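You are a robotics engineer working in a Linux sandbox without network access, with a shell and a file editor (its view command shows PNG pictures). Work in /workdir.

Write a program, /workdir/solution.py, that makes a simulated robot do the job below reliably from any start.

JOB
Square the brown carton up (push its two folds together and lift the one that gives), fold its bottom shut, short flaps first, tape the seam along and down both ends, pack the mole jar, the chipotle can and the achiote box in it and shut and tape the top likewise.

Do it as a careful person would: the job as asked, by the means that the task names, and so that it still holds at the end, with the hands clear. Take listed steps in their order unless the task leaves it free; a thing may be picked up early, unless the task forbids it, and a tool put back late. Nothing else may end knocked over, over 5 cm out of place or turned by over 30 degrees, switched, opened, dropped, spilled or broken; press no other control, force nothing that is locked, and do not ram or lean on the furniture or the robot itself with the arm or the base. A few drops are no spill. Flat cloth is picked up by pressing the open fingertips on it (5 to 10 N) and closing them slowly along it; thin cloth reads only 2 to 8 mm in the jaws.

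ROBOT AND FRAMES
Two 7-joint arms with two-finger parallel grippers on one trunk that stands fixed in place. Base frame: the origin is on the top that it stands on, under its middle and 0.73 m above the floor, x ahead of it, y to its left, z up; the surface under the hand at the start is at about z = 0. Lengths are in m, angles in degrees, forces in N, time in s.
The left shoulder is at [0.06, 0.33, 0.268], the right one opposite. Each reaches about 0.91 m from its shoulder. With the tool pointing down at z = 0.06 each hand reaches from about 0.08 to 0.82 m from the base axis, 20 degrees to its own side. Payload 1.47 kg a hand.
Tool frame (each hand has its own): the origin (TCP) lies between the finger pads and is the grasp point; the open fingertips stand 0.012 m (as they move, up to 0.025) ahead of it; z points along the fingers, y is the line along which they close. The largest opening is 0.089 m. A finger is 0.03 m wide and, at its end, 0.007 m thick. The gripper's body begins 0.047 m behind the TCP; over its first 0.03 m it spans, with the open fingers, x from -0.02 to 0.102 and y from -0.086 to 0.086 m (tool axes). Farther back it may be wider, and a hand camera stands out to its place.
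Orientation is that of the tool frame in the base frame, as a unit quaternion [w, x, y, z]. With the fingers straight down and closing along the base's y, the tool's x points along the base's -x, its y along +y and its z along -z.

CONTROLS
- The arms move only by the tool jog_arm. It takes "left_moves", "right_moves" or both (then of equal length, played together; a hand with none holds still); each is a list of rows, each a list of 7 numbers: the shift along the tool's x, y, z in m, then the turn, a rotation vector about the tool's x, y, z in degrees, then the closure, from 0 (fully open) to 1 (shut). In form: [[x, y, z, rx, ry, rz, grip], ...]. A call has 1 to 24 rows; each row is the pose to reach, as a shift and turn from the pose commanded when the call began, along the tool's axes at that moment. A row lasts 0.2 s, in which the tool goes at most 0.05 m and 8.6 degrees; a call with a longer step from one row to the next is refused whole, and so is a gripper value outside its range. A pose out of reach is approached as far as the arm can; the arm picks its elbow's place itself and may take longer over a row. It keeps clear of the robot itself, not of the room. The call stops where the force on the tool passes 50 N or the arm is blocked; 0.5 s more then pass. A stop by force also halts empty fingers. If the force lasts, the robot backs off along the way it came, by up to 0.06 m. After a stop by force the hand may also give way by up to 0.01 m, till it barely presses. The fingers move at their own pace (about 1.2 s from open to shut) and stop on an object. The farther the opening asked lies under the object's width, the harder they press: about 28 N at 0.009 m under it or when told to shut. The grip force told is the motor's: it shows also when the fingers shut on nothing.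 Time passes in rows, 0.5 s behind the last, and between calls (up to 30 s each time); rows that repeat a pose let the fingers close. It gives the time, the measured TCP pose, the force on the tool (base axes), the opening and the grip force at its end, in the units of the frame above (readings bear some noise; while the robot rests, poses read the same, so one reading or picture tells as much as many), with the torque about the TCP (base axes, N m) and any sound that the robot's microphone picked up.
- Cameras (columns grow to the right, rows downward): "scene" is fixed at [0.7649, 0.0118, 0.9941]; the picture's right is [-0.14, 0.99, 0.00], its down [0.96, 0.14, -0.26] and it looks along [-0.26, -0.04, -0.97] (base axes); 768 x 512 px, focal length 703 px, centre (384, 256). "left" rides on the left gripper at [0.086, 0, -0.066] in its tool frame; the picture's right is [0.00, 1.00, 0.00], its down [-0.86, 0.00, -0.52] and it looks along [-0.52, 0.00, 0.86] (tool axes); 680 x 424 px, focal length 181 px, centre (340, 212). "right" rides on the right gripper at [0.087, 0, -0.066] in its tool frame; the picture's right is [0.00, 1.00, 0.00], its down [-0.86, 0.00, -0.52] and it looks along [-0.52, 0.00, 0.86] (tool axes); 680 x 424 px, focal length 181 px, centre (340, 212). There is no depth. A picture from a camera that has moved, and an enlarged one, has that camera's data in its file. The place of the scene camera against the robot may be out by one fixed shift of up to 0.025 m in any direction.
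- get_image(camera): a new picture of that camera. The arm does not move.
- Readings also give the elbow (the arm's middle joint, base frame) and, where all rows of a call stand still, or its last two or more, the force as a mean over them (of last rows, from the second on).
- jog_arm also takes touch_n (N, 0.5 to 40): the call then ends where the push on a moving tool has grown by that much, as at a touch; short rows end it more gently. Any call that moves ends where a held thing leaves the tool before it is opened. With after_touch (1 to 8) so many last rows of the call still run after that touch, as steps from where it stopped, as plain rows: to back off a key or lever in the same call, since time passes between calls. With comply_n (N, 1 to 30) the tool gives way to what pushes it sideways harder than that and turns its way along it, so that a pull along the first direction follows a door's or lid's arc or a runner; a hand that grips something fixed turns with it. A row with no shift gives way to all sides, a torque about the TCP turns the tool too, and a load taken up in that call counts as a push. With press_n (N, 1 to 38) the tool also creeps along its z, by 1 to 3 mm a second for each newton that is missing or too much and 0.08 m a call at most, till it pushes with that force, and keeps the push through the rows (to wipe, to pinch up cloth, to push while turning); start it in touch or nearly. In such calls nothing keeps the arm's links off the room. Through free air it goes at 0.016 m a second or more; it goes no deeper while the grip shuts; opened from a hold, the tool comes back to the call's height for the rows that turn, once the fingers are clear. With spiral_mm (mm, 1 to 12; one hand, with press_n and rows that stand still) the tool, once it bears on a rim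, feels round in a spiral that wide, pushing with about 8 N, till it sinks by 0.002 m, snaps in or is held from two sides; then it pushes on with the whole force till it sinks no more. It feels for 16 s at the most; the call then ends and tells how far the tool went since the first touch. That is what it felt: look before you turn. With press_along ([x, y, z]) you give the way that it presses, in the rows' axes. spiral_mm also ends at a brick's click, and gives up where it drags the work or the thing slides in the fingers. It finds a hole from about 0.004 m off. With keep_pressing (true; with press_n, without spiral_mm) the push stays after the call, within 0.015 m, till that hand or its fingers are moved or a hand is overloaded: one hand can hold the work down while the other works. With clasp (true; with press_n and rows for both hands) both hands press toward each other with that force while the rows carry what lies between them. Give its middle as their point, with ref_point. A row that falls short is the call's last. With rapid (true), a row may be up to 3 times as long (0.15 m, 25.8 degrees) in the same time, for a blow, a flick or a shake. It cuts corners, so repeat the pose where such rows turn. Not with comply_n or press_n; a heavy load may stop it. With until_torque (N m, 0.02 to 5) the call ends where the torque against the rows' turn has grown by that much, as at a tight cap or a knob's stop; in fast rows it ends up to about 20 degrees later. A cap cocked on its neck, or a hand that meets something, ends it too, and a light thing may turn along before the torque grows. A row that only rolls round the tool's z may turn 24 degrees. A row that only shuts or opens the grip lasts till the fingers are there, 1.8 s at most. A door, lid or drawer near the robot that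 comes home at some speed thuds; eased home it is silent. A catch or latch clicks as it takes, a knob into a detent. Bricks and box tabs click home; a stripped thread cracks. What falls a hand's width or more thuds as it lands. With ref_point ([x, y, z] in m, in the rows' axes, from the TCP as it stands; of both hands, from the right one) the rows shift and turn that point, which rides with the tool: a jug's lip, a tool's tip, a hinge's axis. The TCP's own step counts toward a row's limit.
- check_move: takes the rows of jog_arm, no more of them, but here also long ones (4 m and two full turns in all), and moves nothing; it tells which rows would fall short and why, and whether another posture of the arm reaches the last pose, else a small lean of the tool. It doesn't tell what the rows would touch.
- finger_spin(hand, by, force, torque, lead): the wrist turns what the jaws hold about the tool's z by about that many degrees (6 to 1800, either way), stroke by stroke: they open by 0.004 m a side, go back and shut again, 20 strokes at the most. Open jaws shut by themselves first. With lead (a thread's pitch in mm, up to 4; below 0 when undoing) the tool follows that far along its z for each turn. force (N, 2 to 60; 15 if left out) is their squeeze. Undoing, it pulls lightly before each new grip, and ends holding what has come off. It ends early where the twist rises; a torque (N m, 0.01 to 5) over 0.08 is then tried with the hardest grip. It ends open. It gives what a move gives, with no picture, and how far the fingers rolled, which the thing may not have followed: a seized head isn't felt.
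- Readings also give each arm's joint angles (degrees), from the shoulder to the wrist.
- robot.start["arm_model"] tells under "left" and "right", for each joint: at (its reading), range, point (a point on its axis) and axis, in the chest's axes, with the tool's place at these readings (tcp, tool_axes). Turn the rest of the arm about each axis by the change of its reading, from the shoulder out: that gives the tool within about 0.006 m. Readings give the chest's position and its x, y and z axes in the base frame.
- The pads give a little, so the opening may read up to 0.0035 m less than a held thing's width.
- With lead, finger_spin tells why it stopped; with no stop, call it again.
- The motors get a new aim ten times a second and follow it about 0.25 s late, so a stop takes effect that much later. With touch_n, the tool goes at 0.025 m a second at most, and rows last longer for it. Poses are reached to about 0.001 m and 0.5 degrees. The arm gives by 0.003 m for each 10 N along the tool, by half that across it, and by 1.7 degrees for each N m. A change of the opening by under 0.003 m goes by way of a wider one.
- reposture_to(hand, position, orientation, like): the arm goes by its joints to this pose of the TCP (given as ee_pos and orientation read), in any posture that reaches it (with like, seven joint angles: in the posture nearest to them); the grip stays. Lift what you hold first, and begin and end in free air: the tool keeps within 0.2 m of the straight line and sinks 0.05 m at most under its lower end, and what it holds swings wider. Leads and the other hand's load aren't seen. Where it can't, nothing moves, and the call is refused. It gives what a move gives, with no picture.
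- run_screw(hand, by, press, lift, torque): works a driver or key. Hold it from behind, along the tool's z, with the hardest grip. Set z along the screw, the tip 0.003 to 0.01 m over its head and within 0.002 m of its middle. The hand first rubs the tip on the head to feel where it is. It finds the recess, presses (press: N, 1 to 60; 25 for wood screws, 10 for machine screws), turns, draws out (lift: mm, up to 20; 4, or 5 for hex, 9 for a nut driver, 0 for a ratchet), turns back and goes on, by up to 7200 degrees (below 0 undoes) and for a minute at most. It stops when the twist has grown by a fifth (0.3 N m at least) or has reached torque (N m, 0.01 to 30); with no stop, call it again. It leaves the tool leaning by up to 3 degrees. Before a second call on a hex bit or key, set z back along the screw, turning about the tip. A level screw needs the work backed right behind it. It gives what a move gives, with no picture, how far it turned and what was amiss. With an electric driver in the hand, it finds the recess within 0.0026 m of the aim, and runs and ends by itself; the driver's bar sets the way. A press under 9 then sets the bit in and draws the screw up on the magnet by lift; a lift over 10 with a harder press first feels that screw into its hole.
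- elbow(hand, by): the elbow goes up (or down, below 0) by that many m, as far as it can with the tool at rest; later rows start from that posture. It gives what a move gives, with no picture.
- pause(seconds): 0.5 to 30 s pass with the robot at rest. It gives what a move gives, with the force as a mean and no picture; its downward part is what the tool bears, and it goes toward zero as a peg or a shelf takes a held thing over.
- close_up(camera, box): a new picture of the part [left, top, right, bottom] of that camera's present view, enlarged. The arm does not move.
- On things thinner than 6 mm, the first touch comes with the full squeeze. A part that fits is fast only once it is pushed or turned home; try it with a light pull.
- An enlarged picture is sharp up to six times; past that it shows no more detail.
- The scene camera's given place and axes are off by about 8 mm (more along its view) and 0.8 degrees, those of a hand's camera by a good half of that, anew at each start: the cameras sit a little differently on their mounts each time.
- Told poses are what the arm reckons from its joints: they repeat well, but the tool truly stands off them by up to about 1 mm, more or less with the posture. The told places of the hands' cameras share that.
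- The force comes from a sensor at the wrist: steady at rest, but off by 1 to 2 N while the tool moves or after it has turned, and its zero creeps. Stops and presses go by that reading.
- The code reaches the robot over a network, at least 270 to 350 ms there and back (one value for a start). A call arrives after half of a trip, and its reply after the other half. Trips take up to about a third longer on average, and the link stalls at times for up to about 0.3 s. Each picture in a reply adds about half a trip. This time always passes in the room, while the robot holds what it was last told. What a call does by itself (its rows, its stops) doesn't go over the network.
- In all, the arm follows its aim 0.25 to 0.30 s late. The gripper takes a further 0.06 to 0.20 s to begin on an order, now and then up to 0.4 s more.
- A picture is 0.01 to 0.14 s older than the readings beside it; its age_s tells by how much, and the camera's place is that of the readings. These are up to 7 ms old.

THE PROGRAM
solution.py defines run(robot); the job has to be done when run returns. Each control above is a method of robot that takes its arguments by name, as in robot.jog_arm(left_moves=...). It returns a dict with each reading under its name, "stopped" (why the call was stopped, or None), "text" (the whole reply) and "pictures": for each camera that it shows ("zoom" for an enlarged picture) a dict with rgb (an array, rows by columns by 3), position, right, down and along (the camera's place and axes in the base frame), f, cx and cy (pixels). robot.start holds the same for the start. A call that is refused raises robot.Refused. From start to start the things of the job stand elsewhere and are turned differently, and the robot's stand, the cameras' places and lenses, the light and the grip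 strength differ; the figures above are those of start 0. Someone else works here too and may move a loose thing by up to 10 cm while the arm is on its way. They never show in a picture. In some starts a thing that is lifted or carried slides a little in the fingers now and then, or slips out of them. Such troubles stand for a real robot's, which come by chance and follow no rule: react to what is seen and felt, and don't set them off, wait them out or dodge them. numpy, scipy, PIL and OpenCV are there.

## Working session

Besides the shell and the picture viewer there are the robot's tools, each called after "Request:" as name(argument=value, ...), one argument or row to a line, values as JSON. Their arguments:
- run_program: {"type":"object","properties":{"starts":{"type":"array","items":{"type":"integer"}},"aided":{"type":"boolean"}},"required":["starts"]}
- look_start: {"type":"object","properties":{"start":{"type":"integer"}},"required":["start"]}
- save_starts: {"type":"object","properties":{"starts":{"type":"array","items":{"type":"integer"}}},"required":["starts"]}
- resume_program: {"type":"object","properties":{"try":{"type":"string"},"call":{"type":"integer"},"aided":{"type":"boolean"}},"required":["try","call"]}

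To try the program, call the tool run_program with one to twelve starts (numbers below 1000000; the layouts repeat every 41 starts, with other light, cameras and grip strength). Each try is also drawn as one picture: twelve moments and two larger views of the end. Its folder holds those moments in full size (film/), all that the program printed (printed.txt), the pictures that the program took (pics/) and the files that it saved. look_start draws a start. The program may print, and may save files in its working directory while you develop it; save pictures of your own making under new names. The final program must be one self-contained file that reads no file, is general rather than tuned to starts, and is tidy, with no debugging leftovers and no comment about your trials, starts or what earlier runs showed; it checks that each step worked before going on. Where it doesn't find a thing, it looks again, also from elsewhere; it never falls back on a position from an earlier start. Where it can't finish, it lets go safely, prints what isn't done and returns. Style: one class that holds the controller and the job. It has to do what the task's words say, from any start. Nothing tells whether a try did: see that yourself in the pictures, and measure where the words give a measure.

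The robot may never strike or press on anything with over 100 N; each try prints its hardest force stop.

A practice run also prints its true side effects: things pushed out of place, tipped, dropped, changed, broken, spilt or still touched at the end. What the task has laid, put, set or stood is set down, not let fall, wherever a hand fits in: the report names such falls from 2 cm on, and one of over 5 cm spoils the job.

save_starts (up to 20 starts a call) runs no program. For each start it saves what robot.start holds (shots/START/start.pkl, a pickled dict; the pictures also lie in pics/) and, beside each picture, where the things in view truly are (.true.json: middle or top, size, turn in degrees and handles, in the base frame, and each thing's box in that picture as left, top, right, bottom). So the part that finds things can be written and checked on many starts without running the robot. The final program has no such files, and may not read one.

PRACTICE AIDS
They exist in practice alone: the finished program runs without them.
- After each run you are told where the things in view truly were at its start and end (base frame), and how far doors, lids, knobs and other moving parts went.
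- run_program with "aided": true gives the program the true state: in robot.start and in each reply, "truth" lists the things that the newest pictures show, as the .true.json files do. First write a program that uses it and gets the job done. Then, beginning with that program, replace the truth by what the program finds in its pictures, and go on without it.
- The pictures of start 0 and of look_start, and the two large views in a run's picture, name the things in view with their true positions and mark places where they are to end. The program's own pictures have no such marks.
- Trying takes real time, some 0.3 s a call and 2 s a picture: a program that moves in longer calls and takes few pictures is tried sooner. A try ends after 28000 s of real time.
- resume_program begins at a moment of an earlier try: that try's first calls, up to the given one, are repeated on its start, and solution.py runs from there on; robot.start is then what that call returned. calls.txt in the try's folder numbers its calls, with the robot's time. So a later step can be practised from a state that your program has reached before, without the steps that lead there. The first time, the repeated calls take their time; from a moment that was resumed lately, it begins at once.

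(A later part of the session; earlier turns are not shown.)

```bash
cd /workdir; sed -n 1,200p src/e_job.py
```

```text
    # ------------------------------------------------------------ handling

    def come_down(self, step, newtons=4):
        if not self.move([step], step=0.01, turn=3, touch_n=newtons):
            raise Trouble("a hand has come down on something")

    def squeeze(self):
        """How hard the hands press toward each other."""
        return (self.force("left") - self.force("right")) @ unit(self.aim["left"][0] - self.aim["right"][0]) / 2

    def take(self, hand, name, way, options=(None,)):
        """Grips a thing and gives the option that suits.

        way(pose, option) gives the grasp and the poses that the arm should be able to go on to."""
        def steps(pose, option):
            path = way(pose, option)
            return [{hand: w} for w in (moved(path[0], 0.09 * UP), *path)]

        (_, low, *_), option = self.approach(name, steps, options, ("scene", hand))
        if not self.move([low], step=0.01, touch_n=4):
            if norm(self.aim[hand][0] - low[hand][0]) > 0.008:
                raise Trouble(f"the fingers do not get round the {name}")
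            self.shift(hand, 0.007 * UP)
        self.grip(hand, 1.0)
        if not -0.006 < self.width(hand) - WIDTHS[name] < 0.008:
            self.grip(hand, low[hand][2])
            raise Trouble(f"the fingers have missed the {name}")
        home = self.home.get(name, [self.pose[name]])[0]
        self.home[name] = home, way(home, option)[0]
        self.held[hand] = name
        del self.things[name]
        return option

    def release(self, hand, pose, grip):
        """Lets go of a thing that now has this pose, and lifts the hand off it."""
        name = self.held.pop(hand)
        self.grip(hand, grip)
        self.shift(hand, 0.1 * UP)
        self.note(name, pose)

    def set_down(self, hand, pose, low):
        """Sets what a hand holds down in a pose, for which the hand's own is low."""
        self.reach([{hand: moved(low, rise * UP, 1.0)} for rise in (0.1, 0)])
        self.go(hand, moved(low, 0.06 * UP, 1.0), step=0.02)
        self.go(hand, moved(low, 0, 1.0), step=0.005, touch_n=8)
        self.release(hand, pose, low[2])

    def put_back(self, hand):
        """Sets what a hand holds down where it was first taken from."""
        name = self.held[hand]
        self.set_down(hand, *self.home[name])
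        del self.home[name]

    def slide(self, name, way, options, newtons):
        """Presses fingertips on a thing and slides it over the table. way(pose, option) gives the hands' steps."""
        def steps(pose, option):
            first, *rest = way(pose, option)
            return [{h: moved(w, max(height - w[0][2], 0.01) * UP) for h, w in first.items()} for height in (0.18, 0)] + rest

        _, low, *onward = self.approach(name, steps, options)[0]
        self.come_down(low)
        for hand in low:
            if not self.press(hand, -UP, newtons, self.force(hand), 0.0005, 0.025):
                raise Trouble(f"the fingertips have missed the {name}")
        level = [{h: moved(w, (self.aim[h][0] - w[0]) * UP) for h, w in step.items()} for step in onward]
        self.move(level, step=0.008, turn=2, touch_n=14)
        self.move([{h: moved(self.aim[h], 0.08 * UP) for h in low}])

    # ------------------------------------------------------------ squaring

    def fold_step(self, pose, angle, gap=0.0, rise=0.0, sink=0.0, seated=False):
        """Both hands at the two folds of a carton that lies on a long wall with this pose and stands open by this angle.

        Each has an edge of a fingertip in the groove of its fold, or stands a gap off it.
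        rise lifts both hands and sink lowers the one at the upper fold. If seated, the other bears down a little."""
        middle, along, _ = axes_of(pose)
        lifter = "left" if along[1] > 0 else "right"
        lean, seat = np.interp(angle, (60, 88), (7, 26)), 0.001 * (1 + self.failures % 3) * seated
        low = middle - (LONG / 2 + gap + CARD * sin(angle)) * along + (0.03 * sin(lean) + rise - seat) * UP
        high = middle + (LONG / 2 + SHORT * cos(angle) + gap) * along + (CARD + SHORT * sin(angle) + rise - sink) * UP
        half, tip = fingertip(0.75)
        R = frame(-UP * cos(22) - along * sin(22), np.cross(along, UP) * SIDE[lifter])
        return {lifter: (high - R @ vec(0, -SIDE[lifter] * half, tip), R, 0.75), OTHER[lifter]: poke(low, -along, lean, edge=-0.015)}

    @staticmethod
    def lower_wall(pose):
        """The pose of the wall on which a flat or half-open carton lies, and how far it stands open."""
        angle = 90 - pose[3] if len(pose) > 3 else FLAT
        return vec(*placed(-SHORT / 2 * cos(angle) * X, pose[:3])[:2], pose[2]), angle

    def make_room(self):
        """Slides the flat carton round if it lies too far askew, and aside if the fingers have no room at its folds."""
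        def room(pose):
            step = self.fold_step(*self.lower_wall(pose), gap=0.012)
            return min(gap_to_blocks(self.rim(pose), 0, self.blocks(("carton", "table"))),
                       *(self.hand_gap(h, [step[h]], ("carton", "table")) for h in HANDS))

        def drag(pose, goal):
            return [{"right": poke(placed(vec(-0.02, 0, 0.014), p), axes_of(p)[2], 0, 0.0)} for p in (pose, goal)]

        def wheel(pose, goal):
            return [{h: poke(vec(*p[:2], 0.014) + 0.1 * SIDE[h] * left, SIDE[h] * left, 0, 0.3) for h in HANDS}
                    for p in np.linspace(pose, goal, 6) for left in [rot(UP, p[2] - goal[2]) @ Y]]

        now = self.pose["carton"]
        askew = wrap(now[2] - 90, 180)
        print("room", room(now))  # DEV
        if abs(askew) > 45:
            now = now + (0, 0, 22 * np.sign(askew) - askew)
        elif room(now) > 0.004:
            return
        changes = [vec(x, y, turn) for x in (-0.04, -0.02, 0, 0.02) for y in np.arange(-0.075, 0.08, 0.015) for turn in range(-16, 17, 8)]
        goal = now + max(changes, key=lambda c: min(room(now + c), 0.014) - 0.08 * norm(c * (1, 1, 0.004)))
        print("drag", goal - now, room(goal))  # DEV DRY
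        self.slide("carton", wheel if abs(askew) > 45 else drag, [goal], 7)
        self.note("carton", goal)

    def raising(self, pose, end):
        """Steps that come down at the folds and open the carton till it lies square with the pose end."""
        wall, seen = self.lower_wall(pose)
        start = max(seen - 9, FLAT)  # a half-open carton is first pressed down a little, which seats the finger at its fold
        steps = [self.fold_step(wall, seen, 0.012, rise) for rise in (0.13, 0.025, 0.002)]
        steps += [self.fold_step(wall, start, gap, seated=True) for gap in (0.007, -0.007)]
        for share in np.linspace(0.05, 1, 14):
            angle = start + (88 - start) * share
            steps.append(self.fold_step(wall + (end - wall) * share ** 2, angle, np.interp(angle, (8, 45, 88), (-0.014, -0.004, 0.0))))
        return steps

    def raise_walls(self):
        """Pushes the two folds together and lifts the one that gives, till the carton lies square."""
        form, self.form = self.form, "lying tube"
        end = self.best_place(TIPPING, *self.clasp_needs(partial(self.tipping, *self.tips()[0])))[0]
        self.form = form
        self.note("carton", self.pose["carton"])
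        steps = self.approach("carton", self.raising, [end])[0]
        wall, seen = self.lower_wall(self.pose["carton"])
        self.move(steps[1:2])
        self.come_down(steps[2], 5)
        rest, flat = self.squeeze(), seen < 16

        def push(way, least, **options):
            if not self.move(way, **options):
                self.move(steps[4:1:-2], step=0.012)
                raise Trouble("the fold does not give")
            if flat and self.squeeze() - rest < least:
                raise Trouble("a finger has come off its fold")

        push(steps[3:5], 3, step=0.004)
        if flat:
            push([self.fold_step(wall, 7, gap, seated=True) for gap in (-0.014, -0.02 - 0.001 * self.failures)], 12, step=0.003)
        self.show("pushed")  # DEV
        del self.things["carton"]
        push(steps[6:12], 2, step=0.012, touch_n=12)
        push(steps[12:], -np.inf, step=0.012)
        self.form = "lying tube"
        self.note("carton", (*end, 0))
        self.show("up")  # DEV

    def crease_folds(self):
        """Bends the lying carton past square by its upper fold, so that it springs back to square."""
        wall = self.pose["carton"][:3]
        lifter, stay = self.fold_step(wall, 90)

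        def bent(angle):
            return self.fold_step(wall, angle, (CARD - 0.005 * cos(angle)) / sin(angle), sink=np.interp(angle, (90, 125), (0.009, 0.006)))[lifter]

        self.go(lifter, bent(90), step=0.002)
        self.show("press")  # DEV
        out, inward = -axes_of(wall)[1], min(self.near_side(stay) - self.aim[stay][0][0], 0) * X
        if not self.go(stay, poke(self.aim[stay][0] + 0.08 * UP + 0.06 * out + 0.7 * inward, out, 16),
                       poke(self.aim[stay][0] + 0.22 * UP + 0.11 * out + inward, out, 8)):
            raise Trouble("a hand does not get out of the way")
        arc = [bent(angle) for angle in np.linspace(90, 132, 7)]
        self.go(lifter, *arc, step=0.012)
        self.go(lifter, bent(139), bent(146), step=0.004, touch_n=10)
        self.call("pause", seconds=10)
        self.show("bent")  # DEV
        self.go(lifter, *arc[::-1], step=0.012)
        self.show("back")  # DEV
        self.shift(lifter, 0.05 * UP + 0.02 * axes_of(wall)[1], step=0.01)

    def square(self):
        if self.failures:
            self.form = "lying tube"
            self.find("carton")
            if self.pose["carton"][3] > 81:
                self.form = "flat"
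                self.note("carton", self.pose["carton"][:3])
        if self.form == "flat":
            self.make_room()
        self.raise_walls()
        self.crease_folds()
        self.find("carton")
        if abs(self.pose["carton"][3]) > 9:
            raise Trouble("the carton does not stay square")

    # ------------------------------------------------- turning with two hands

    @staticmethod
```

View /workdir/runs/072_start38/pics/000_scene.png

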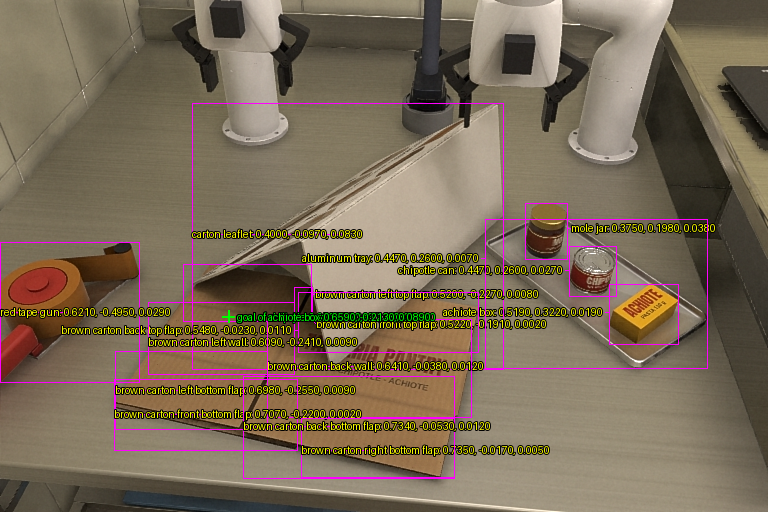

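View /workdir/runs/072_start38/pics/000_right.png

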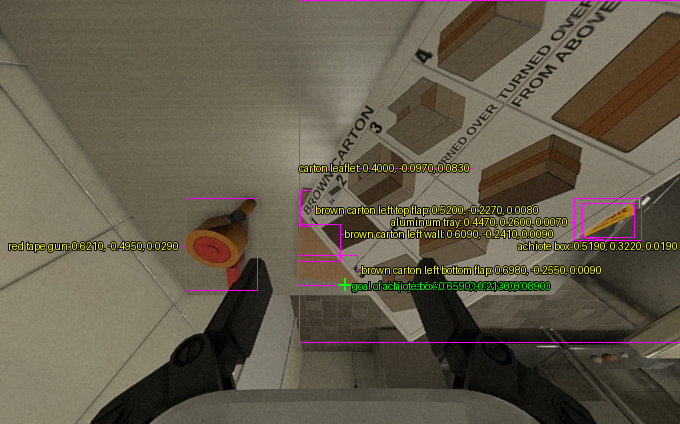

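```bash
cd /workdir; grep -n -i "leaflet" src/*.py; python3 - <<'E'
import sys; sys.path.insert(0,'dev')
import tab
for s in (38,0,30,26):
    T=tab.truth(s)
    for k,v in T.items():
        if s==38 or 'leaf' in k: print(s,k,v)
E
ls shots | wc -l; ls shots | tr '\n' ' '
```

```text
src/b_sight.py:40:LEAFLET_LEAN = rot(Y, -25.4)
src/b_sight.py:61:    "leaflet": [(slab(0.001, width, z - half, z + half, (0, y, 0)) @ LEAFLET_LEAN.T, "tinted", weight)
src/b_sight.py:77:LEAST_QUALITY = {"carton": 0.55, "tape gun": 0.3, "leaflet": 0.08, "tray": 0.06}
src/b_sight.py:260:# How far the hand may lean toward the handle's end, best first. For taping, a lean keeps the wrist high over the leaflet.
src/d_find.py:19:        if name == "leaflet":
src/d_find.py:20:            return [slab(0.01, 0.42, 0, 0.3) @ LEAFLET_LEAN.T]
src/d_find.py:87:        """How near to the robot a hand can stay, clear of the leaflet."""
src/d_find.py:88:        return max(self.arm[hand].points[0, 0] + 0.44, self.pose.get("leaflet", [0.4])[0] + 0.15)
src/d_find.py:134:        self.spy(views, "leaflet", *board)
src/d_find.py:150:        if self.spy(views, "leaflet", *board):
src/d_find.py:151:            self.hide(views, "leaflet")
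src/d_find.py:153:            raise Trouble("the leaflet is not to be seen")
src/d_find.py:178:    def off_leaflet(self, pose, margin=0.015):
src/d_find.py:179:        """The carton's pose, moved out as far as it takes to keep its foot off the leaflet."""
src/d_find.py:180:        foot, out, _ = axes_of(self.pose["leaflet"])
src/d_find.py:206:            pose = self.off_leaflet(self.facing @ vec(0.43 + margin, y, now[2] + wrap(turn - now[2], 180)), margin)
src/d_find.py:207:            if gap_to_blocks(self.rim(pose), 0, self.blocks(("carton", "table", "leaflet"))) > 0.015:
src/e_job.py:279:            track = [(self.off_leaflet(pose + (end - pose) * share, 0.012) if share else pose, rise)
src/e_job.py:290:            end = self.off_leaflet(goal) if last else self.regrip_place(course, skew, goal)
src/e_job.py:292:                last, end = False, self.off_leaflet((now + end) / 2)
src/e_job.py:307:            stop = self.off_leaflet(stop)
src/e_job.py:308:            if number and (gap_to_blocks(stop[None] * (1, 1, 0), SWEEP, self.blocks(("carton", "table", "leaflet"))) < 0.01
src/f_pack.py:121:                if self.hand_gap(hand, [self.aim[hand]], ("leaflet", "room")) < 0.02:
38 mole jar {'name': 'mole jar', 'centre': [0.375, 0.198, 0.038], 'size': [0.054, 0.054, 0.068], 'yaw': 141.0, 'tilt': 0, 'foot_top_z': [0.004, 0.072], 'box': [525, 203, 567, 259]}
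38 brown carton inside {'name': 'brown carton inside', 'top': [0.659, -0.213, 0.089], 'size': [0.228, 0.158], 'yaw': 81.0}
38 chipotle can {'name': 'chipotle can', 'centre': [0.447, 0.26, 0.027], 'size': [0.056, 0.056, 0.046], 'yaw': 123.0, 'tilt': 0, 'foot_top_z': [0.004, 0.05], 'box': [569, 246, 616, 296]}
38 achiote box {'name': 'achiote box', 'centre': [0.519, 0.322, 0.019], 'size': [0.085, 0.045, 0.03], 'yaw': 135.0, 'tilt': 0, 'foot_top_z': [0.004, 0.034], 'box': [609, 284, 678, 344]}
38 carton leaflet {'name': 'carton leaflet', 'centre': [0.4, -0.097, 0.083], 'size': [0.42, 0.193, 0.265], 'yaw': 148.0, 'tilt': 100, 'foot_top_z': [-0.04, 0.206], 'box': [192, 103, 503, 369]}
38 brown carton left top flap {'name': 'brown carton left top flap', 'centre': [0.52, -0.227, 0.008], 'handles': [[0.486, -0.221, 0.008]], 'moves': 'turns', 'axis': [-0.16, -0.99, -0.03], 'pivot': [0.563, -0.233, 0.009], 'now': 0.4, 'shut_open': [90.0, 0.0], 'box': [183, 264, 311, 321]}
38 brown carton front top flap {'name': 'brown carton front top flap', 'centre': [0.522, -0.191, 0.002], 'handles': [[0.488, -0.186, 0.002]], 'moves': 'turns', 'axis': [0.16, 0.99, 0.0], 'pivot': [0.565, -0.198, 0.002], 'now': -0.0, 'shut_open': [90.0, 0.0], 'box': [294, 287, 312, 320]}
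38 aluminum tray {'name': 'aluminum tray', 'centre': [0.447, 0.26, 0.007], 'size': [0.15, 0.3, 0.014], 'yaw': 131.0, 'tilt': 0, 'foot_top_z': [0.0, 0.014], 'box': [485, 219, 707, 368]}
38 brown carton back top flap {'name': 'brown carton back top flap', 'centre': [0.548, -0.023, 0.011], 'handles': [[0.514, -0.018, 0.011]], 'moves': 'turns', 'axis': [-0.16, -0.99, 0.0], 'pivot': [0.591, -0.03, 0.012], 'now': 0.4, 'shut_open': [90.0, 0.0], 'box': [298, 292, 478, 352]}
38 brown carton left wall {'name': 'brown carton left wall', 'centre': [0.609, -0.241, 0.009], 'moves': 'turns', 'axis': [0.99, -0.16, 0.0], 'pivot': [0.622, -0.157, 0.01], 'now': 2.0, 'shut_open': [90.0, 0.0], 'box': [148, 302, 294, 374]}
38 brown carton back wall {'name': 'brown carton back wall', 'centre': [0.641, -0.038, 0.012], 'moves': 'turns', 'axis': [0.99, -0.16, 0.0], 'pivot': [0.66, 0.08, 0.01], 'now': 178.0, 'shut_open': [90.0, 0.0], 'box': [267, 319, 471, 417]}
38 brown carton left bottom flap {'name': 'brown carton left bottom flap', 'centre': [0.698, -0.255, 0.009], 'handles': [[0.737, -0.233, 0.01]], 'moves': 'turns', 'axis': [0.16, 0.99, 0.03], 'pivot': [0.655, -0.248, 0.009], 'now': 0.0, 'shut_open': [90.0, 0.0], 'box': [115, 351, 267, 429]}
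38 brown carton front bottom flap {'name': 'brown carton front bottom flap', 'centre': [0.707, -0.22, 0.002], 'handles': [[0.736, -0.264, 0.002]], 'moves': 'turns', 'axis': [-0.16, -0.99, 0.0], 'pivot': [0.665, -0.214, 0.002], 'now': 0.0, 'shut_open': [90.0, 0.0], 'box': [114, 379, 297, 450]}
38 brown carton right bottom flap {'name': 'brown carton right bottom flap', 'centre': [0.735, -0.017, 0.005], 'handles': [[0.765, -0.05, 0.004]], 'moves': 'turns', 'axis': [-0.16, -0.99, -0.03], 'pivot': [0.693, -0.011, 0.005], 'now': 0.0, 'shut_open': [90.0, 0.0], 'box': [301, 418, 454, 477]}
38 red tape gun {'name': 'red tape gun', 'centre': [0.621, -0.495, 0.029], 'size': [0.307, 0.125, 0.058], 'yaw': 166.0, 'tilt': 0, 'foot_top_z': [0.0, 0.058], 'handles': [[0.716, -0.501, 0.029]], 'box': [0, 242, 139, 382]}
38 brown carton back bottom flap {'name': 'brown carton back bottom flap', 'centre': [0.734, -0.053, 0.012], 'handles': [[0.774, -0.019, 0.012]], 'moves': 'turns', 'axis': [0.16, 0.99, 0.0], 'pivot': [0.691, -0.046, 0.012], 'now': 0.0, 'shut_open': [90.0, 0.0], 'box': [243, 376, 454, 478]}
0 carton leaflet {'name': 'carton leaflet', 'centre': [0.247, -0.018, 0.133], 'size': [0.42, 0.193, 0.265], 'yaw': 78.0, 'tilt': 0, 'foot_top_z': [0.0, 0.265], 'box': [269, 0, 554, 190]}
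30 carton leaflet {'name': 'carton leaflet', 'centre': [0.383, -0.134, 0.133], 'size': [0.42, 0.193, 0.265], 'yaw': 100.0, 'tilt': 0, 'foot_top_z': [0.0, 0.265], 'box': [257, 73, 452, 267]}
26 carton leaflet {'name': 'carton leaflet', 'centre': [0.242, -0.013, 0.133], 'size': [0.42, 0.193, 0.265], 'yaw': 70.0, 'tilt': 0, 'foot_top_z': [0.0, 0.265], 'box': [208, 0, 437, 146]}
41
0 1 10 11 12 13 14 15 16 17 18 19 2 20 21 22 23 24 25 26 27 28 29 3 30 31 32 33 34 35 36 37 38 39 4 40 5 6 7 8 9 
```

Request:
run_program(
  starts=[959602,593612,22002,823729,339446,299781,2370,610691,339734,399534,706588,762778],
)

```text
start 959602: the program ran to its end; ended at 72 s after 47 calls; force stops 0; side effects: none; picture: runs/073_start959602/film.png
truly, at the start (base frame, m): mole jar middle [0.375, 0.198, 0.038], turned 141.0 degrees; brown carton inside top [0.659, -0.213, 0.089], turned 81.0 degrees; chipotle can middle [0.447, 0.26, 0.027], turned 123.0 degrees; achiote box middle [0.519, 0.322, 0.019], turned 135.0 degrees; carton leaflet middle [0.4, -0.098, 0.083], turned 148.0 degrees; aluminum tray middle [0.447, 0.26, 0.007], turned 131.0 degrees; brown carton back top flap middle [0.548, -0.024, 0.011], turned to 0.4 degrees (shut 90.0, open 0.0); brown carton left top flap middle [0.52, -0.227, 0.008], turned to 0.4 degrees (shut 90.0, open 0.0); brown carton front top flap middle [0.522, -0.192, 0.002], turned to -0.0 degrees (shut 90.0, open 0.0); brown carton back wall middle [0.641, -0.038, 0.012], turned to 178.0 degrees (shut 90.0, open 0.0); brown carton left wall middle [0.609, -0.241, 0.009], turned to 2.0 degrees (shut 90.0, open 0.0)
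truly, at the end (base frame, m): mole jar middle [0.375, 0.198, 0.038], turned 141.0 degrees; brown carton inside top [0.659, -0.213, 0.089], turned 81.0 degrees; chipotle can middle [0.447, 0.26, 0.027], turned 123.0 degrees; achiote box middle [0.519, 0.322, 0.019], turned 135.0 degrees; dial middle [0.46, 0.56, 0.218], turned to 0.0 degrees (shut 0.0, open 355.0); red tape gun middle [0.621, -0.496, 0.029], turned 166.0 degrees; kitchen timer middle [0.46, 0.56, 0.187], turned 80.0 degrees; aluminum tray middle [0.447, 0.26, 0.007], turned 131.0 degrees; brown carton left wall middle [0.609, -0.241, 0.009], turned to 2.0 degrees (shut 90.0, open 0.0); brown carton left top flap middle [0.52, -0.227, 0.008], turned to 0.4 degrees (shut 90.0, open 0.0); brown carton left bottom flap middle [0.698, -0.255, 0.009], turned to 0.0 degrees (shut 90.0, open 0.0); carton leaflet middle [0.4, -0.098, 0.083], turned 148.0 degrees; brown carton front top flap middle [0.522, -0.192, 0.002], turned to -0.0 degrees (shut 90.0, open 0.0); brown carton front bottom flap middle [0.707, -0.221, 0.002], turned to 0.0 degrees (shut 90.0, open 0.0)
truly, parts that move: brown carton back top flap turns from 90 (shut) to 0 (open) degrees: 0.4 at the start, 0.4 to 0.4 on the way, 0.4 at the end; brown carton left top flap turns from 90 (shut) to 0 (open) degrees: 0.4 at the start, 0.4 to 0.4 on the way, 0.4 at the end; brown carton front top flap turns from 90 (shut) to 0 (open) degrees: -0 at the start, -0 to -0 on the way, -0 at the end; brown carton back wall turns from 90 (shut) to 0 (open) degrees: 178 at the start, 178 to 178 on the way, 178 at the end; brown carton left wall turns from 90 (shut) to 0 (open) degrees: 2 at the start, 2 to 2 on the way, 2 at the end; brown carton left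 bottom flap turns from 90 (shut) to 0 (open) degrees: 0 at the start, 0 to 0 on the way, 0 at the end; brown carton front bottom flap turns from 90 (shut) to 0 (open) degrees: 0 at the start, 0 to 0 on the way, 0 at the end; brown carton back bottom flap turns from 90 (shut) to 0 (open) degrees: 0 at the start, 0 to 0 on the way, 0 at the end
Trying to find the things: the leaflet is not to be seen.
Trying to find the things: the flat carton is not to be seen.
Trying to find the things: the flat carton is not to be seen.
Trying to find the things: the flat carton is not to be seen.
Trying to find the things: the flat carton is not to be seen.
Not done: find the things; square the carton; stand it bottom up; set the carton straight to shut its bottom; fold the short bottom flaps; fold the long bottom flaps; tape the first half of the bottom seam; turn the carton round; tape the second half of the bottom seam; lay it on its side; stand it upright; pack the mole jar; pack the chipotle can; pack the achiote box; set the carton straight to shut its top; fold the short top flaps; fold the long top flaps; tape the first half of the top seam; turn the carton round; tape the second half of the top seam; take the hands away.

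start 593612: the program ran to its end; ended at 1193 s after 623 calls; force stops 0; side effects: none; picture: runs/073_start593612/film.png
truly, at the start (base frame, m): mole jar middle [0.321, 0.21, 0.038], turned 125.0 degrees; brown carton inside top [0.575, -0.21, 0.089], turned 90.0 degrees; chipotle can middle [0.407, 0.25, 0.027], turned 107.0 degrees; achiote box middle [0.493, 0.29, 0.019], turned 119.0 degrees; carton leaflet middle [0.22, -0.125, 0.133], turned 90.0 degrees; brown carton front top flap middle [0.436, -0.21, 0.002], turned to 0.0 degrees (shut 90.0, open 0.0); brown carton left top flap middle [0.44, -0.245, 0.009], turned to 0.0 degrees (shut 90.0, open 0.0); brown carton back top flap middle [0.436, -0.04, 0.012], turned to 0.0 degrees (shut 90.0, open 0.0); aluminum tray middle [0.407, 0.25, 0.007], turned 115.0 degrees; brown carton left wall middle [0.53, -0.245, 0.009], turned to 2.0 degrees (shut 90.0, open 0.0); brown carton back wall middle [0.53, -0.04, 0.012], turned to 178.0 degrees (shut 90.0, open 0.0); brown carton left bottom flap middle [0.62, -0.245, 0.009], turned to 0.0 degrees (shut 90.0, open 0.0); brown carton front bottom flap middle [0.624, -0.21, 0.002], turned to 0.0 degrees (shut 90.0, open 0.0)
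truly, at the end (base frame, m): brown carton middle [0.419, -0.129, 0.052], turned 94.0 degrees; brown carton left top flap middle [0.509, -0.199, 0.098], turned to 91.1 degrees (shut 90.0, open 0.0); brown carton left wall middle [0.513, -0.242, 0.052], turned to 88.1 degrees (shut 90.0, open 0.0); brown carton front top flap middle [0.462, -0.126, 0.103], turned to 90.1 degrees (shut 90.0, open 0.0); brown carton right top flap middle [0.502, -0.042, 0.099], turned to 89.9 degrees (shut 90.0, open 0.0); brown carton back top flap middle [0.549, -0.115, 0.103], turned to 89.9 degrees (shut 90.0, open 0.0); brown carton right wall middle [0.498, 0.001, 0.052], turned to 88.1 degrees (shut 90.0, open 0.0); red tape gun middle [0.507, -0.467, 0.029], turned -179.0 degrees; aluminum tray middle [0.407, 0.25, 0.007], turned 115.0 degrees; brown carton back wall middle [0.592, -0.112, 0.052], turned to 91.9 degrees (shut 90.0, open 0.0); carton leaflet middle [0.22, -0.125, 0.133], turned 90.0 degrees
truly, parts that move: brown carton front top flap turns from 90 (shut) to 0 (open) degrees: 0 at the start, -0.9 to 90.3 on the way, 90.1 at the end; brown carton left top flap turns from 90 (shut) to 0 (open) degrees: 0 at the start, 0 to 149.6 on the way, 91.1 at the end; brown carton back top flap turns from 90 (shut) to 0 (open) degrees: 0 at the start, -1.6 to 90.3 on the way, 89.9 at the end; brown carton left wall turns from 90 (shut) to 0 (open) degrees: 2 at the start, 2 to 135 on the way, 88.1 at the end; brown carton back wall turns from 90 (shut) to 0 (open) degrees: 178 at the start, 45 to 178 on the way, 91.9 at the end; brown carton left bottom flap turns from 90 (shut) to 0 (open) degrees: 0 at the start, 0 to 149.2 on the way, 89.7 at the end; brown carton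 front bottom flap turns from 90 (shut) to 0 (open) degrees: 0 at the start, 0 to 90.2 on the way, 90 at the end; brown carton back bottom flap turns from 90 (shut) to 0 (open) degrees: 0 at the start, 0 to 90.3 on the way, 90 at the end
The carton is packed, and taped shut at the bottom and the top.

start 22002: the program ran to its end; ended at 379 s after 200 calls; force stops 0; side effects: tape gun on the floor; picture: runs/073_start22002/film.png
truly, at the start (base frame, m): mole jar middle [0.539, 0.3, 0.038], turned 79.0 degrees; brown carton inside top [0.653, -0.24, 0.089], turned 90.0 degrees; chipotle can middle [0.627, 0.266, 0.027], turned 61.0 degrees; achiote box middle [0.716, 0.232, 0.019], turned 73.0 degrees; carton leaflet middle [0.242, -0.013, 0.133], turned 70.0 degrees; brown carton back top flap middle [0.513, -0.07, 0.012], turned to 0.0 degrees (shut 90.0, open 0.0); brown carton front top flap middle [0.514, -0.24, 0.002], turned to 0.0 degrees (shut 90.0, open 0.0); brown carton left top flap middle [0.518, -0.275, 0.009], turned to 0.0 degrees (shut 90.0, open 0.0); brown carton back wall middle [0.607, -0.07, 0.012], turned to 178.0 degrees (shut 90.0, open 0.0); brown carton left wall middle [0.608, -0.275, 0.009], turned to 2.0 degrees (shut 90.0, open 0.0)
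truly, at the end (base frame, m): brown carton middle [0.584, -0.126, 0.137], turned 106.0 degrees; mole jar middle [0.539, 0.3, 0.038], turned 79.0 degrees; brown carton inside top [0.5, -0.15, 0.181], turned 106.0 degrees; chipotle can middle [0.627, 0.266, 0.027], turned 61.0 degrees; achiote box middle [0.716, 0.232, 0.019], turned 73.0 degrees; brown carton left bottom flap middle [0.522, -0.222, 0.182], turned to 91.2 degrees (shut 90.0, open 0.0); brown carton left wall middle [0.533, -0.264, 0.137], turned to 87.7 degrees (shut 90.0, open 0.0); brown carton back bottom flap middle [0.448, -0.158, 0.213], turned to 53.4 degrees (shut 90.0, open 0.0); brown carton front bottom flap middle [0.55, -0.135, 0.213], turned to 52.9 degrees (shut 90.0, open 0.0); kitchen timer middle [0.46, 0.56, 0.187], turned 80.0 degrees; brown carton back wall middle [0.415, -0.167, 0.137], turned to 92.3 degrees (shut 90.0, open 0.0); brown carton left top flap middle [0.533, -0.264, 0.047], turned to -0.0 degrees (shut 90.0, open 0.0); brown carton right wall middle [0.466, -0.029, 0.137], turned to 87.7 degrees (shut 90.0, open 0.0); brown carton right bottom flap middle [0.476, -0.071, 0.183], turned to 89.9 degrees (shut 90.0, open 0.0); aluminum tray middle [0.627, 0.266, 0.007], turned 69.0 degrees; brown carton back top flap middle [0.415, -0.167, 0.043], turned to 0.3 degrees (shut 90.0, open 0.0)
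truly, parts that move: brown carton back top flap turns from 90 (shut) to 0 (open) degrees: 0 at the start, -0.1 to 1.4 on the way, 0.3 at the end; brown carton front top flap turns from 90 (shut) to 0 (open) degrees: 0 at the start, -0.3 to 1 on the way, 1 at the end; brown carton left top flap turns from 90 (shut) to 0 (open) degrees: 0 at the start, 0 to 0 on the way, -0 at the end; brown carton back wall turns from 90 (shut) to 0 (open) degrees: 178 at the start, 45 to 178 on the way, 92.3 at the end; brown carton left wall turns from 90 (shut) to 0 (open) degrees: 2 at the start, 2 to 135 on the way, 87.7 at the end; brown carton left bottom flap turns from 90 (shut) to 0 (open) degrees: 0 at the start, 0 to 149.8 on the way, 91.2 at the end; brown carton front bottom flap turns from 90 (shut) to 0 (open) degrees: 0 at the start, 0 to 89.9 on the way, 52.9 at the end; brown carton back bottom flap turns from 90 (shut) to 0 (open) degrees: 0 at the start, 0 to 90.3 on the way, 53.4 at the end
Trying to find the things: the mole jar is not to be seen.
Trying to tape the first half of the bottom seam: the tape gun has slipped from the fingers.
Trying to tape the first half of the bottom seam: the tape gun is not to be seen as it should be.
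Trying to tape the first half of the bottom seam: the tape gun is not to be seen as it should be.
Trying to tape the first half of the bottom seam: the tape gun is not to be seen as it should be.
Trying to tape the first half of the bottom seam: the tape gun is not to be seen as it should be.
Not done: tape the first half of the bottom seam; turn the carton round; tape the second half of the bottom seam; lay it on its side; stand it upright; pack the mole jar; pack the chipotle can; pack the achiote box; set the carton straight to shut its top; fold the short top flaps; fold the long top flaps; tape the first half of the top seam; turn the carton round; tape the second half of the top seam; take the hands away.

start 823729: the program ran to its end; ended at 1277 s after 691 calls; force stops 0; side effects: none; picture: runs/073_start823729/film.png
truly, at the start (base frame, m): mole jar middle [0.687, 0.279, 0.038], turned -56.0 degrees; brown carton inside top [0.7, -0.128, 0.089], turned 118.0 degrees; chipotle can middle [0.6, 0.241, 0.027], turned -74.0 degrees; achiote box middle [0.512, 0.203, 0.019], turned -62.0 degrees; carton leaflet middle [0.258, -0.118, 0.133], turned 99.0 degrees; brown carton back top flap middle [0.498, -0.044, 0.012], turned to 0.0 degrees (shut 90.0, open 0.0); brown carton front top flap middle [0.579, -0.193, 0.002], turned to 0.0 degrees (shut 90.0, open 0.0); brown carton left top flap middle [0.599, -0.222, 0.009], turned to 0.0 degrees (shut 90.0, open 0.0); brown carton back wall middle [0.581, 0.001, 0.012], turned to 178.0 degrees (shut 90.0, open 0.0); aluminum tray middle [0.6, 0.241, 0.007], turned -66.0 degrees; dial middle [0.46, 0.56, 0.218], turned to 0.0 degrees (shut 0.0, open 355.0); kitchen timer middle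 [0.46, 0.56, 0.187], turned 80.0 degrees; brown carton left wall middle [0.678, -0.18, 0.009], turned to 2.0 degrees (shut 90.0, open 0.0)
truly, at the end (base frame, m): brown carton middle [0.42, -0.125, 0.052], turned 117.0 degrees; brown carton left top flap middle [0.531, -0.154, 0.098], turned to 91.2 degrees (shut 90.0, open 0.0); brown carton right top flap middle [0.461, -0.013, 0.099], turned to 90.3 degrees (shut 90.0, open 0.0); brown carton left wall middle [0.552, -0.192, 0.052], turned to 88.2 degrees (shut 90.0, open 0.0); brown carton right wall middle [0.44, 0.025, 0.052], turned to 88.2 degrees (shut 90.0, open 0.0); brown carton front top flap middle [0.458, -0.105, 0.103], turned to 90.0 degrees (shut 90.0, open 0.0); brown carton back top flap middle [0.534, -0.061, 0.103], turned to 90.1 degrees (shut 90.0, open 0.0); brown carton back wall middle [0.572, -0.041, 0.052], turned to 91.8 degrees (shut 90.0, open 0.0); aluminum tray middle [0.6, 0.241, 0.007], turned -66.0 degrees; red tape gun middle [0.616, -0.473, 0.029], turned 173.0 degrees; carton leaflet middle [0.258, -0.118, 0.133], turned 99.0 degrees; dial middle [0.46, 0.56, 0.218], turned to 0.0 degrees (shut 0.0, open 355.0); kitchen timer middle [0.46, 0.56, 0.187], turned 80.0 degrees
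truly, parts that move: brown carton back top flap turns from 90 (shut) to 0 (open) degrees: 0 at the start, -1.5 to 90.3 on the way, 90.1 at the end; brown carton front top flap turns from 90 (shut) to 0 (open) degrees: 0 at the start, -0.6 to 90.1 on the way, 90 at the end; brown carton left top flap turns from 90 (shut) to 0 (open) degrees: 0 at the start, 0 to 150.5 on the way, 91.2 at the end; brown carton back wall turns from 90 (shut) to 0 (open) degrees: 178 at the start, 45 to 178 on the way, 91.8 at the end; dial turns from 0 (shut) to 355 (open) degrees: 0 at the start, 0 to 0 on the way, 0 at the end; brown carton left wall turns from 90 (shut) to 0 (open) degrees: 2 at the start, 2 to 135 on the way, 88.2 at the end; brown carton left bottom flap turns from 90 (shut) to 0 (open) degrees: 0 at the start, 0 to 151.3 on the way, 89.7 at the end; brown carton front bottom flap turns from 90 (shut) to 0 (open) degrees: 0 at the start, 0 to 90.1 on the way, 90 at the end
Trying to tape the second half of the top seam: the tape gun has slipped from the fingers.
Trying to tape the second half of the top seam: the tape gun has slipped from the fingers.
Trying to tape the second half of the top seam: the tape gun has slipped from the fingers.
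The carton is packed, and taped shut at the bottom and the top.

start 339446: the program ran to its end; ended at 1181 s after 644 calls; force stops 0; side effects: none; picture: runs/073_start339446/film.png
truly, at the start (base frame, m): mole jar middle [0.688, 0.274, 0.038], turned -79.0 degrees; brown carton inside top [0.619, -0.207, 0.089], turned 101.0 degrees; chipotle can middle [0.593, 0.272, 0.027], turned -97.0 degrees; achiote box middle [0.498, 0.27, 0.019], turned -85.0 degrees; dial middle [0.46, 0.56, 0.218], turned to 0.0 degrees (shut 0.0, open 355.0); kitchen scale tare button middle [0.282, 0.631, 0.189], slid to -0.0 (shut 0.0, open 0.002); kitchen timer middle [0.46, 0.56, 0.187], turned 80.0 degrees; kitchen scale middle [0.2, 0.57, 0.179], turned 94.0 degrees; white plate middle [0.435, 0.8, 0.18], turned 90.0 degrees; carton leaflet middle [0.287, -0.138, 0.133], turned 90.0 degrees; brown carton back top flap middle [0.452, -0.065, 0.012], turned to 0.0 degrees (shut 90.0, open 0.0); brown carton front top flap middle [0.483, -0.232, 0.002], turned to 0.0 degrees (shut 90.0, open 0.0); brown carton left top flap middle [0.493, -0.266, 0.009], turned to 0.0 degrees (shut 90.0, open 0.0); brown carton right top flap middle [0.45, -0.03, 0.005], turned to -0.0 degrees (shut 90.0, open 0.0); brown carton back wall middle [0.544, -0.048, 0.012], turned to 178.0 degrees (shut 90.0, open 0.0); brown carton left wall middle [0.582, -0.249, 0.009], turned to 2.0 degrees (shut 90.0, open 0.0)
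truly, at the end (base frame, m): brown carton middle [0.525, -0.019, 0.052], turned 102.0 degrees; brown carton right top flap middle [0.593, 0.079, 0.098], turned to 90.9 degrees (shut 90.0, open 0.0); brown carton right wall middle [0.583, 0.121, 0.052], turned to 88.2 degrees (shut 90.0, open 0.0); brown carton front top flap middle [0.567, -0.01, 0.103], turned to 90.2 degrees (shut 90.0, open 0.0); brown carton back top flap middle [0.651, 0.013, 0.103], turned to 90.0 degrees (shut 90.0, open 0.0); brown carton left top flap middle [0.625, -0.075, 0.099], turned to 90.0 degrees (shut 90.0, open 0.0); brown carton back wall middle [0.693, 0.023, 0.052], turned to 91.8 degrees (shut 90.0, open 0.0); aluminum tray middle [0.593, 0.272, 0.007], turned -89.0 degrees; red tape gun middle [0.62, -0.503, 0.029], turned 161.0 degrees; brown carton left wall middle [0.635, -0.117, 0.052], turned to 88.2 degrees (shut 90.0, open 0.0); carton leaflet middle [0.287, -0.138, 0.133], turned 90.0 degrees; dial middle [0.46, 0.56, 0.218], turned to 0.0 degrees (shut 0.0, open 355.0); kitchen timer middle [0.46, 0.56, 0.187], turned 80.0 degrees
truly, parts that move: dial turns from 0 (shut) to 355 (open) degrees: 0 at the start, 0 to 0 on the way, 0 at the end; kitchen scale tare button slides from 0 (shut) to 2 (open) mm: -0 at the start, -0 to -0 on the way, -0 at the end; brown carton back top flap turns from 90 (shut) to 0 (open) degrees: 0 at the start, -1.9 to 90.3 on the way, 90 at the end; brown carton front top flap turns from 90 (shut) to 0 (open) degrees: 0 at the start, 0 to 90.2 on the way, 90.2 at the end; brown carton left top flap turns from 90 (shut) to 0 (open) degrees: 0 at the start, 0 to 147.9 on the way, 90 at the end; brown carton right top flap turns from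 90 (shut) to 0 (open) degrees: -0 at the start, -0 to 149.4 on the way, 90.9 at the end; brown carton back wall turns from 90 (shut) to 0 (open) degrees: 178 at the start, 45 to 178 on the way, 91.8 at the end; brown carton left wall turns from 90 (shut) to 0 (open) degrees: 2 at the start, 2 to 135 on the way, 88.2 at the end
The carton is packed, and taped shut at the bottom and the top.

start 299781: the program ran to its end; ended at 656 s after 327 calls; force stops 0; side effects: tape gun is still touched; picture: runs/073_start299781/film.png
truly, at the start (base frame, m): mole jar middle [0.611, 0.219, 0.038], turned 88.0 degrees; brown carton inside top [0.735, -0.2, 0.089], turned 98.0 degrees; chipotle can middle [0.704, 0.199, 0.027], turned 70.0 degrees; achiote box middle [0.797, 0.179, 0.019], turned 82.0 degrees; kitchen scale tare button middle [0.382, 0.631, 0.189], slid to -0.0 (shut 0.0, open 0.002); kitchen scale middle [0.3, 0.57, 0.179], turned 94.0 degrees; dial middle [0.56, 0.56, 0.218], turned to 0.0 degrees (shut 0.0, open 355.0); kitchen timer middle [0.56, 0.56, 0.187], turned 80.0 degrees; carton leaflet middle [0.383, -0.134, 0.133], turned 100.0 degrees; white plate middle [0.535, 0.8, 0.18], turned 90.0 degrees; brown carton back top flap middle [0.573, -0.053, 0.012], turned to 0.0 degrees (shut 90.0, open 0.0); brown carton front top flap middle [0.598, -0.221, 0.002], turned to 0.0 degrees (shut 90.0, open 0.0)
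truly, at the end (base frame, m): brown carton middle [0.56, -0.191, 0.137], turned -56.0 degrees; mole jar middle [0.611, 0.219, 0.038], turned 88.0 degrees; brown carton inside top [0.632, -0.142, 0.181], turned -56.0 degrees; chipotle can middle [0.704, 0.199, 0.027], turned 70.0 degrees; achiote box middle [0.797, 0.179, 0.019], turned 82.0 degrees; red tape gun middle [0.704, -0.461, 0.109], turned -159.0 degrees; brown carton right wall middle [0.702, -0.245, 0.137], turned to 87.9 degrees (shut 90.0, open 0.0); brown carton right top flap middle [0.701, -0.245, 0.047], turned to 0.3 degrees (shut 90.0, open 0.0); brown carton right bottom flap middle [0.679, -0.209, 0.183], turned to 90.2 degrees (shut 90.0, open 0.0); brown carton front bottom flap middle [0.596, -0.167, 0.187], turned to 90.1 degrees (shut 90.0, open 0.0); brown carton front top flap middle [0.56, -0.191, 0.043], turned to 0.8 degrees (shut 90.0, open 0.0); brown carton back bottom flap middle [0.671, -0.123, 0.187], turned to 90.0 degrees (shut 90.0, open 0.0); brown carton back wall middle [0.707, -0.098, 0.137], turned to 92.1 degrees (shut 90.0, open 0.0); brown carton back top flap middle [0.707, -0.098, 0.043], turned to -0.1 degrees (shut 90.0, open 0.0); dial middle [0.56, 0.56, 0.218], turned to 0.0 degrees (shut 0.0, open 355.0); kitchen timer middle [0.56, 0.56, 0.187], turned 80.0 degrees
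truly, parts that move: kitchen scale tare button slides from 0 (shut) to 2 (open) mm: -0 at the start, -0 to -0 on the way, -0 at the end; dial turns from 0 (shut) to 355 (open) degrees: 0 at the start, 0 to 0 on the way, 0 at the end; brown carton back top flap turns from 90 (shut) to 0 (open) degrees: 0 at the start, -0.8 to 2.2 on the way, -0.1 at the end; brown carton front top flap turns from 90 (shut) to 0 (open) degrees: 0 at the start, -0.7 to 2.1 on the way, 0.8 at the end; brown carton left top flap turns from 90 (shut) to 0 (open) degrees: 0 at the start, 0 to 0 on the way, 0 at the end; brown carton right top flap turns from 90 (shut) to 0 (open) degrees: -0 at the start, -0 to 0.3 on the way, 0.3 at the end; brown carton left wall turns from 90 (shut) to 0 (open) degrees: 2 at the start, 2 to 135 on the way, 87.9 at the end; brown carton back wall turns from 90 (shut) to 0 (open) degrees: 178 at the start, 45 to 178 on the way, 92.1 at the end
Trying to tape the second half of the bottom seam: the tape gun has slipped from the fingers.
Trying to tape the second half of the bottom seam: the tape gun has slipped from the fingers.
Trying to tape the second half of the bottom seam: the right arm has no room to work.
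Trying to back off: the right arm has no room to work.
Trying to tape the second half of the bottom seam: the right arm has no room to work.
Trying to back off: the right arm has no room to work.
Trying to tape the second half of the bottom seam: the right arm has no room to work.
Trying to back off: the right arm has no room to work.
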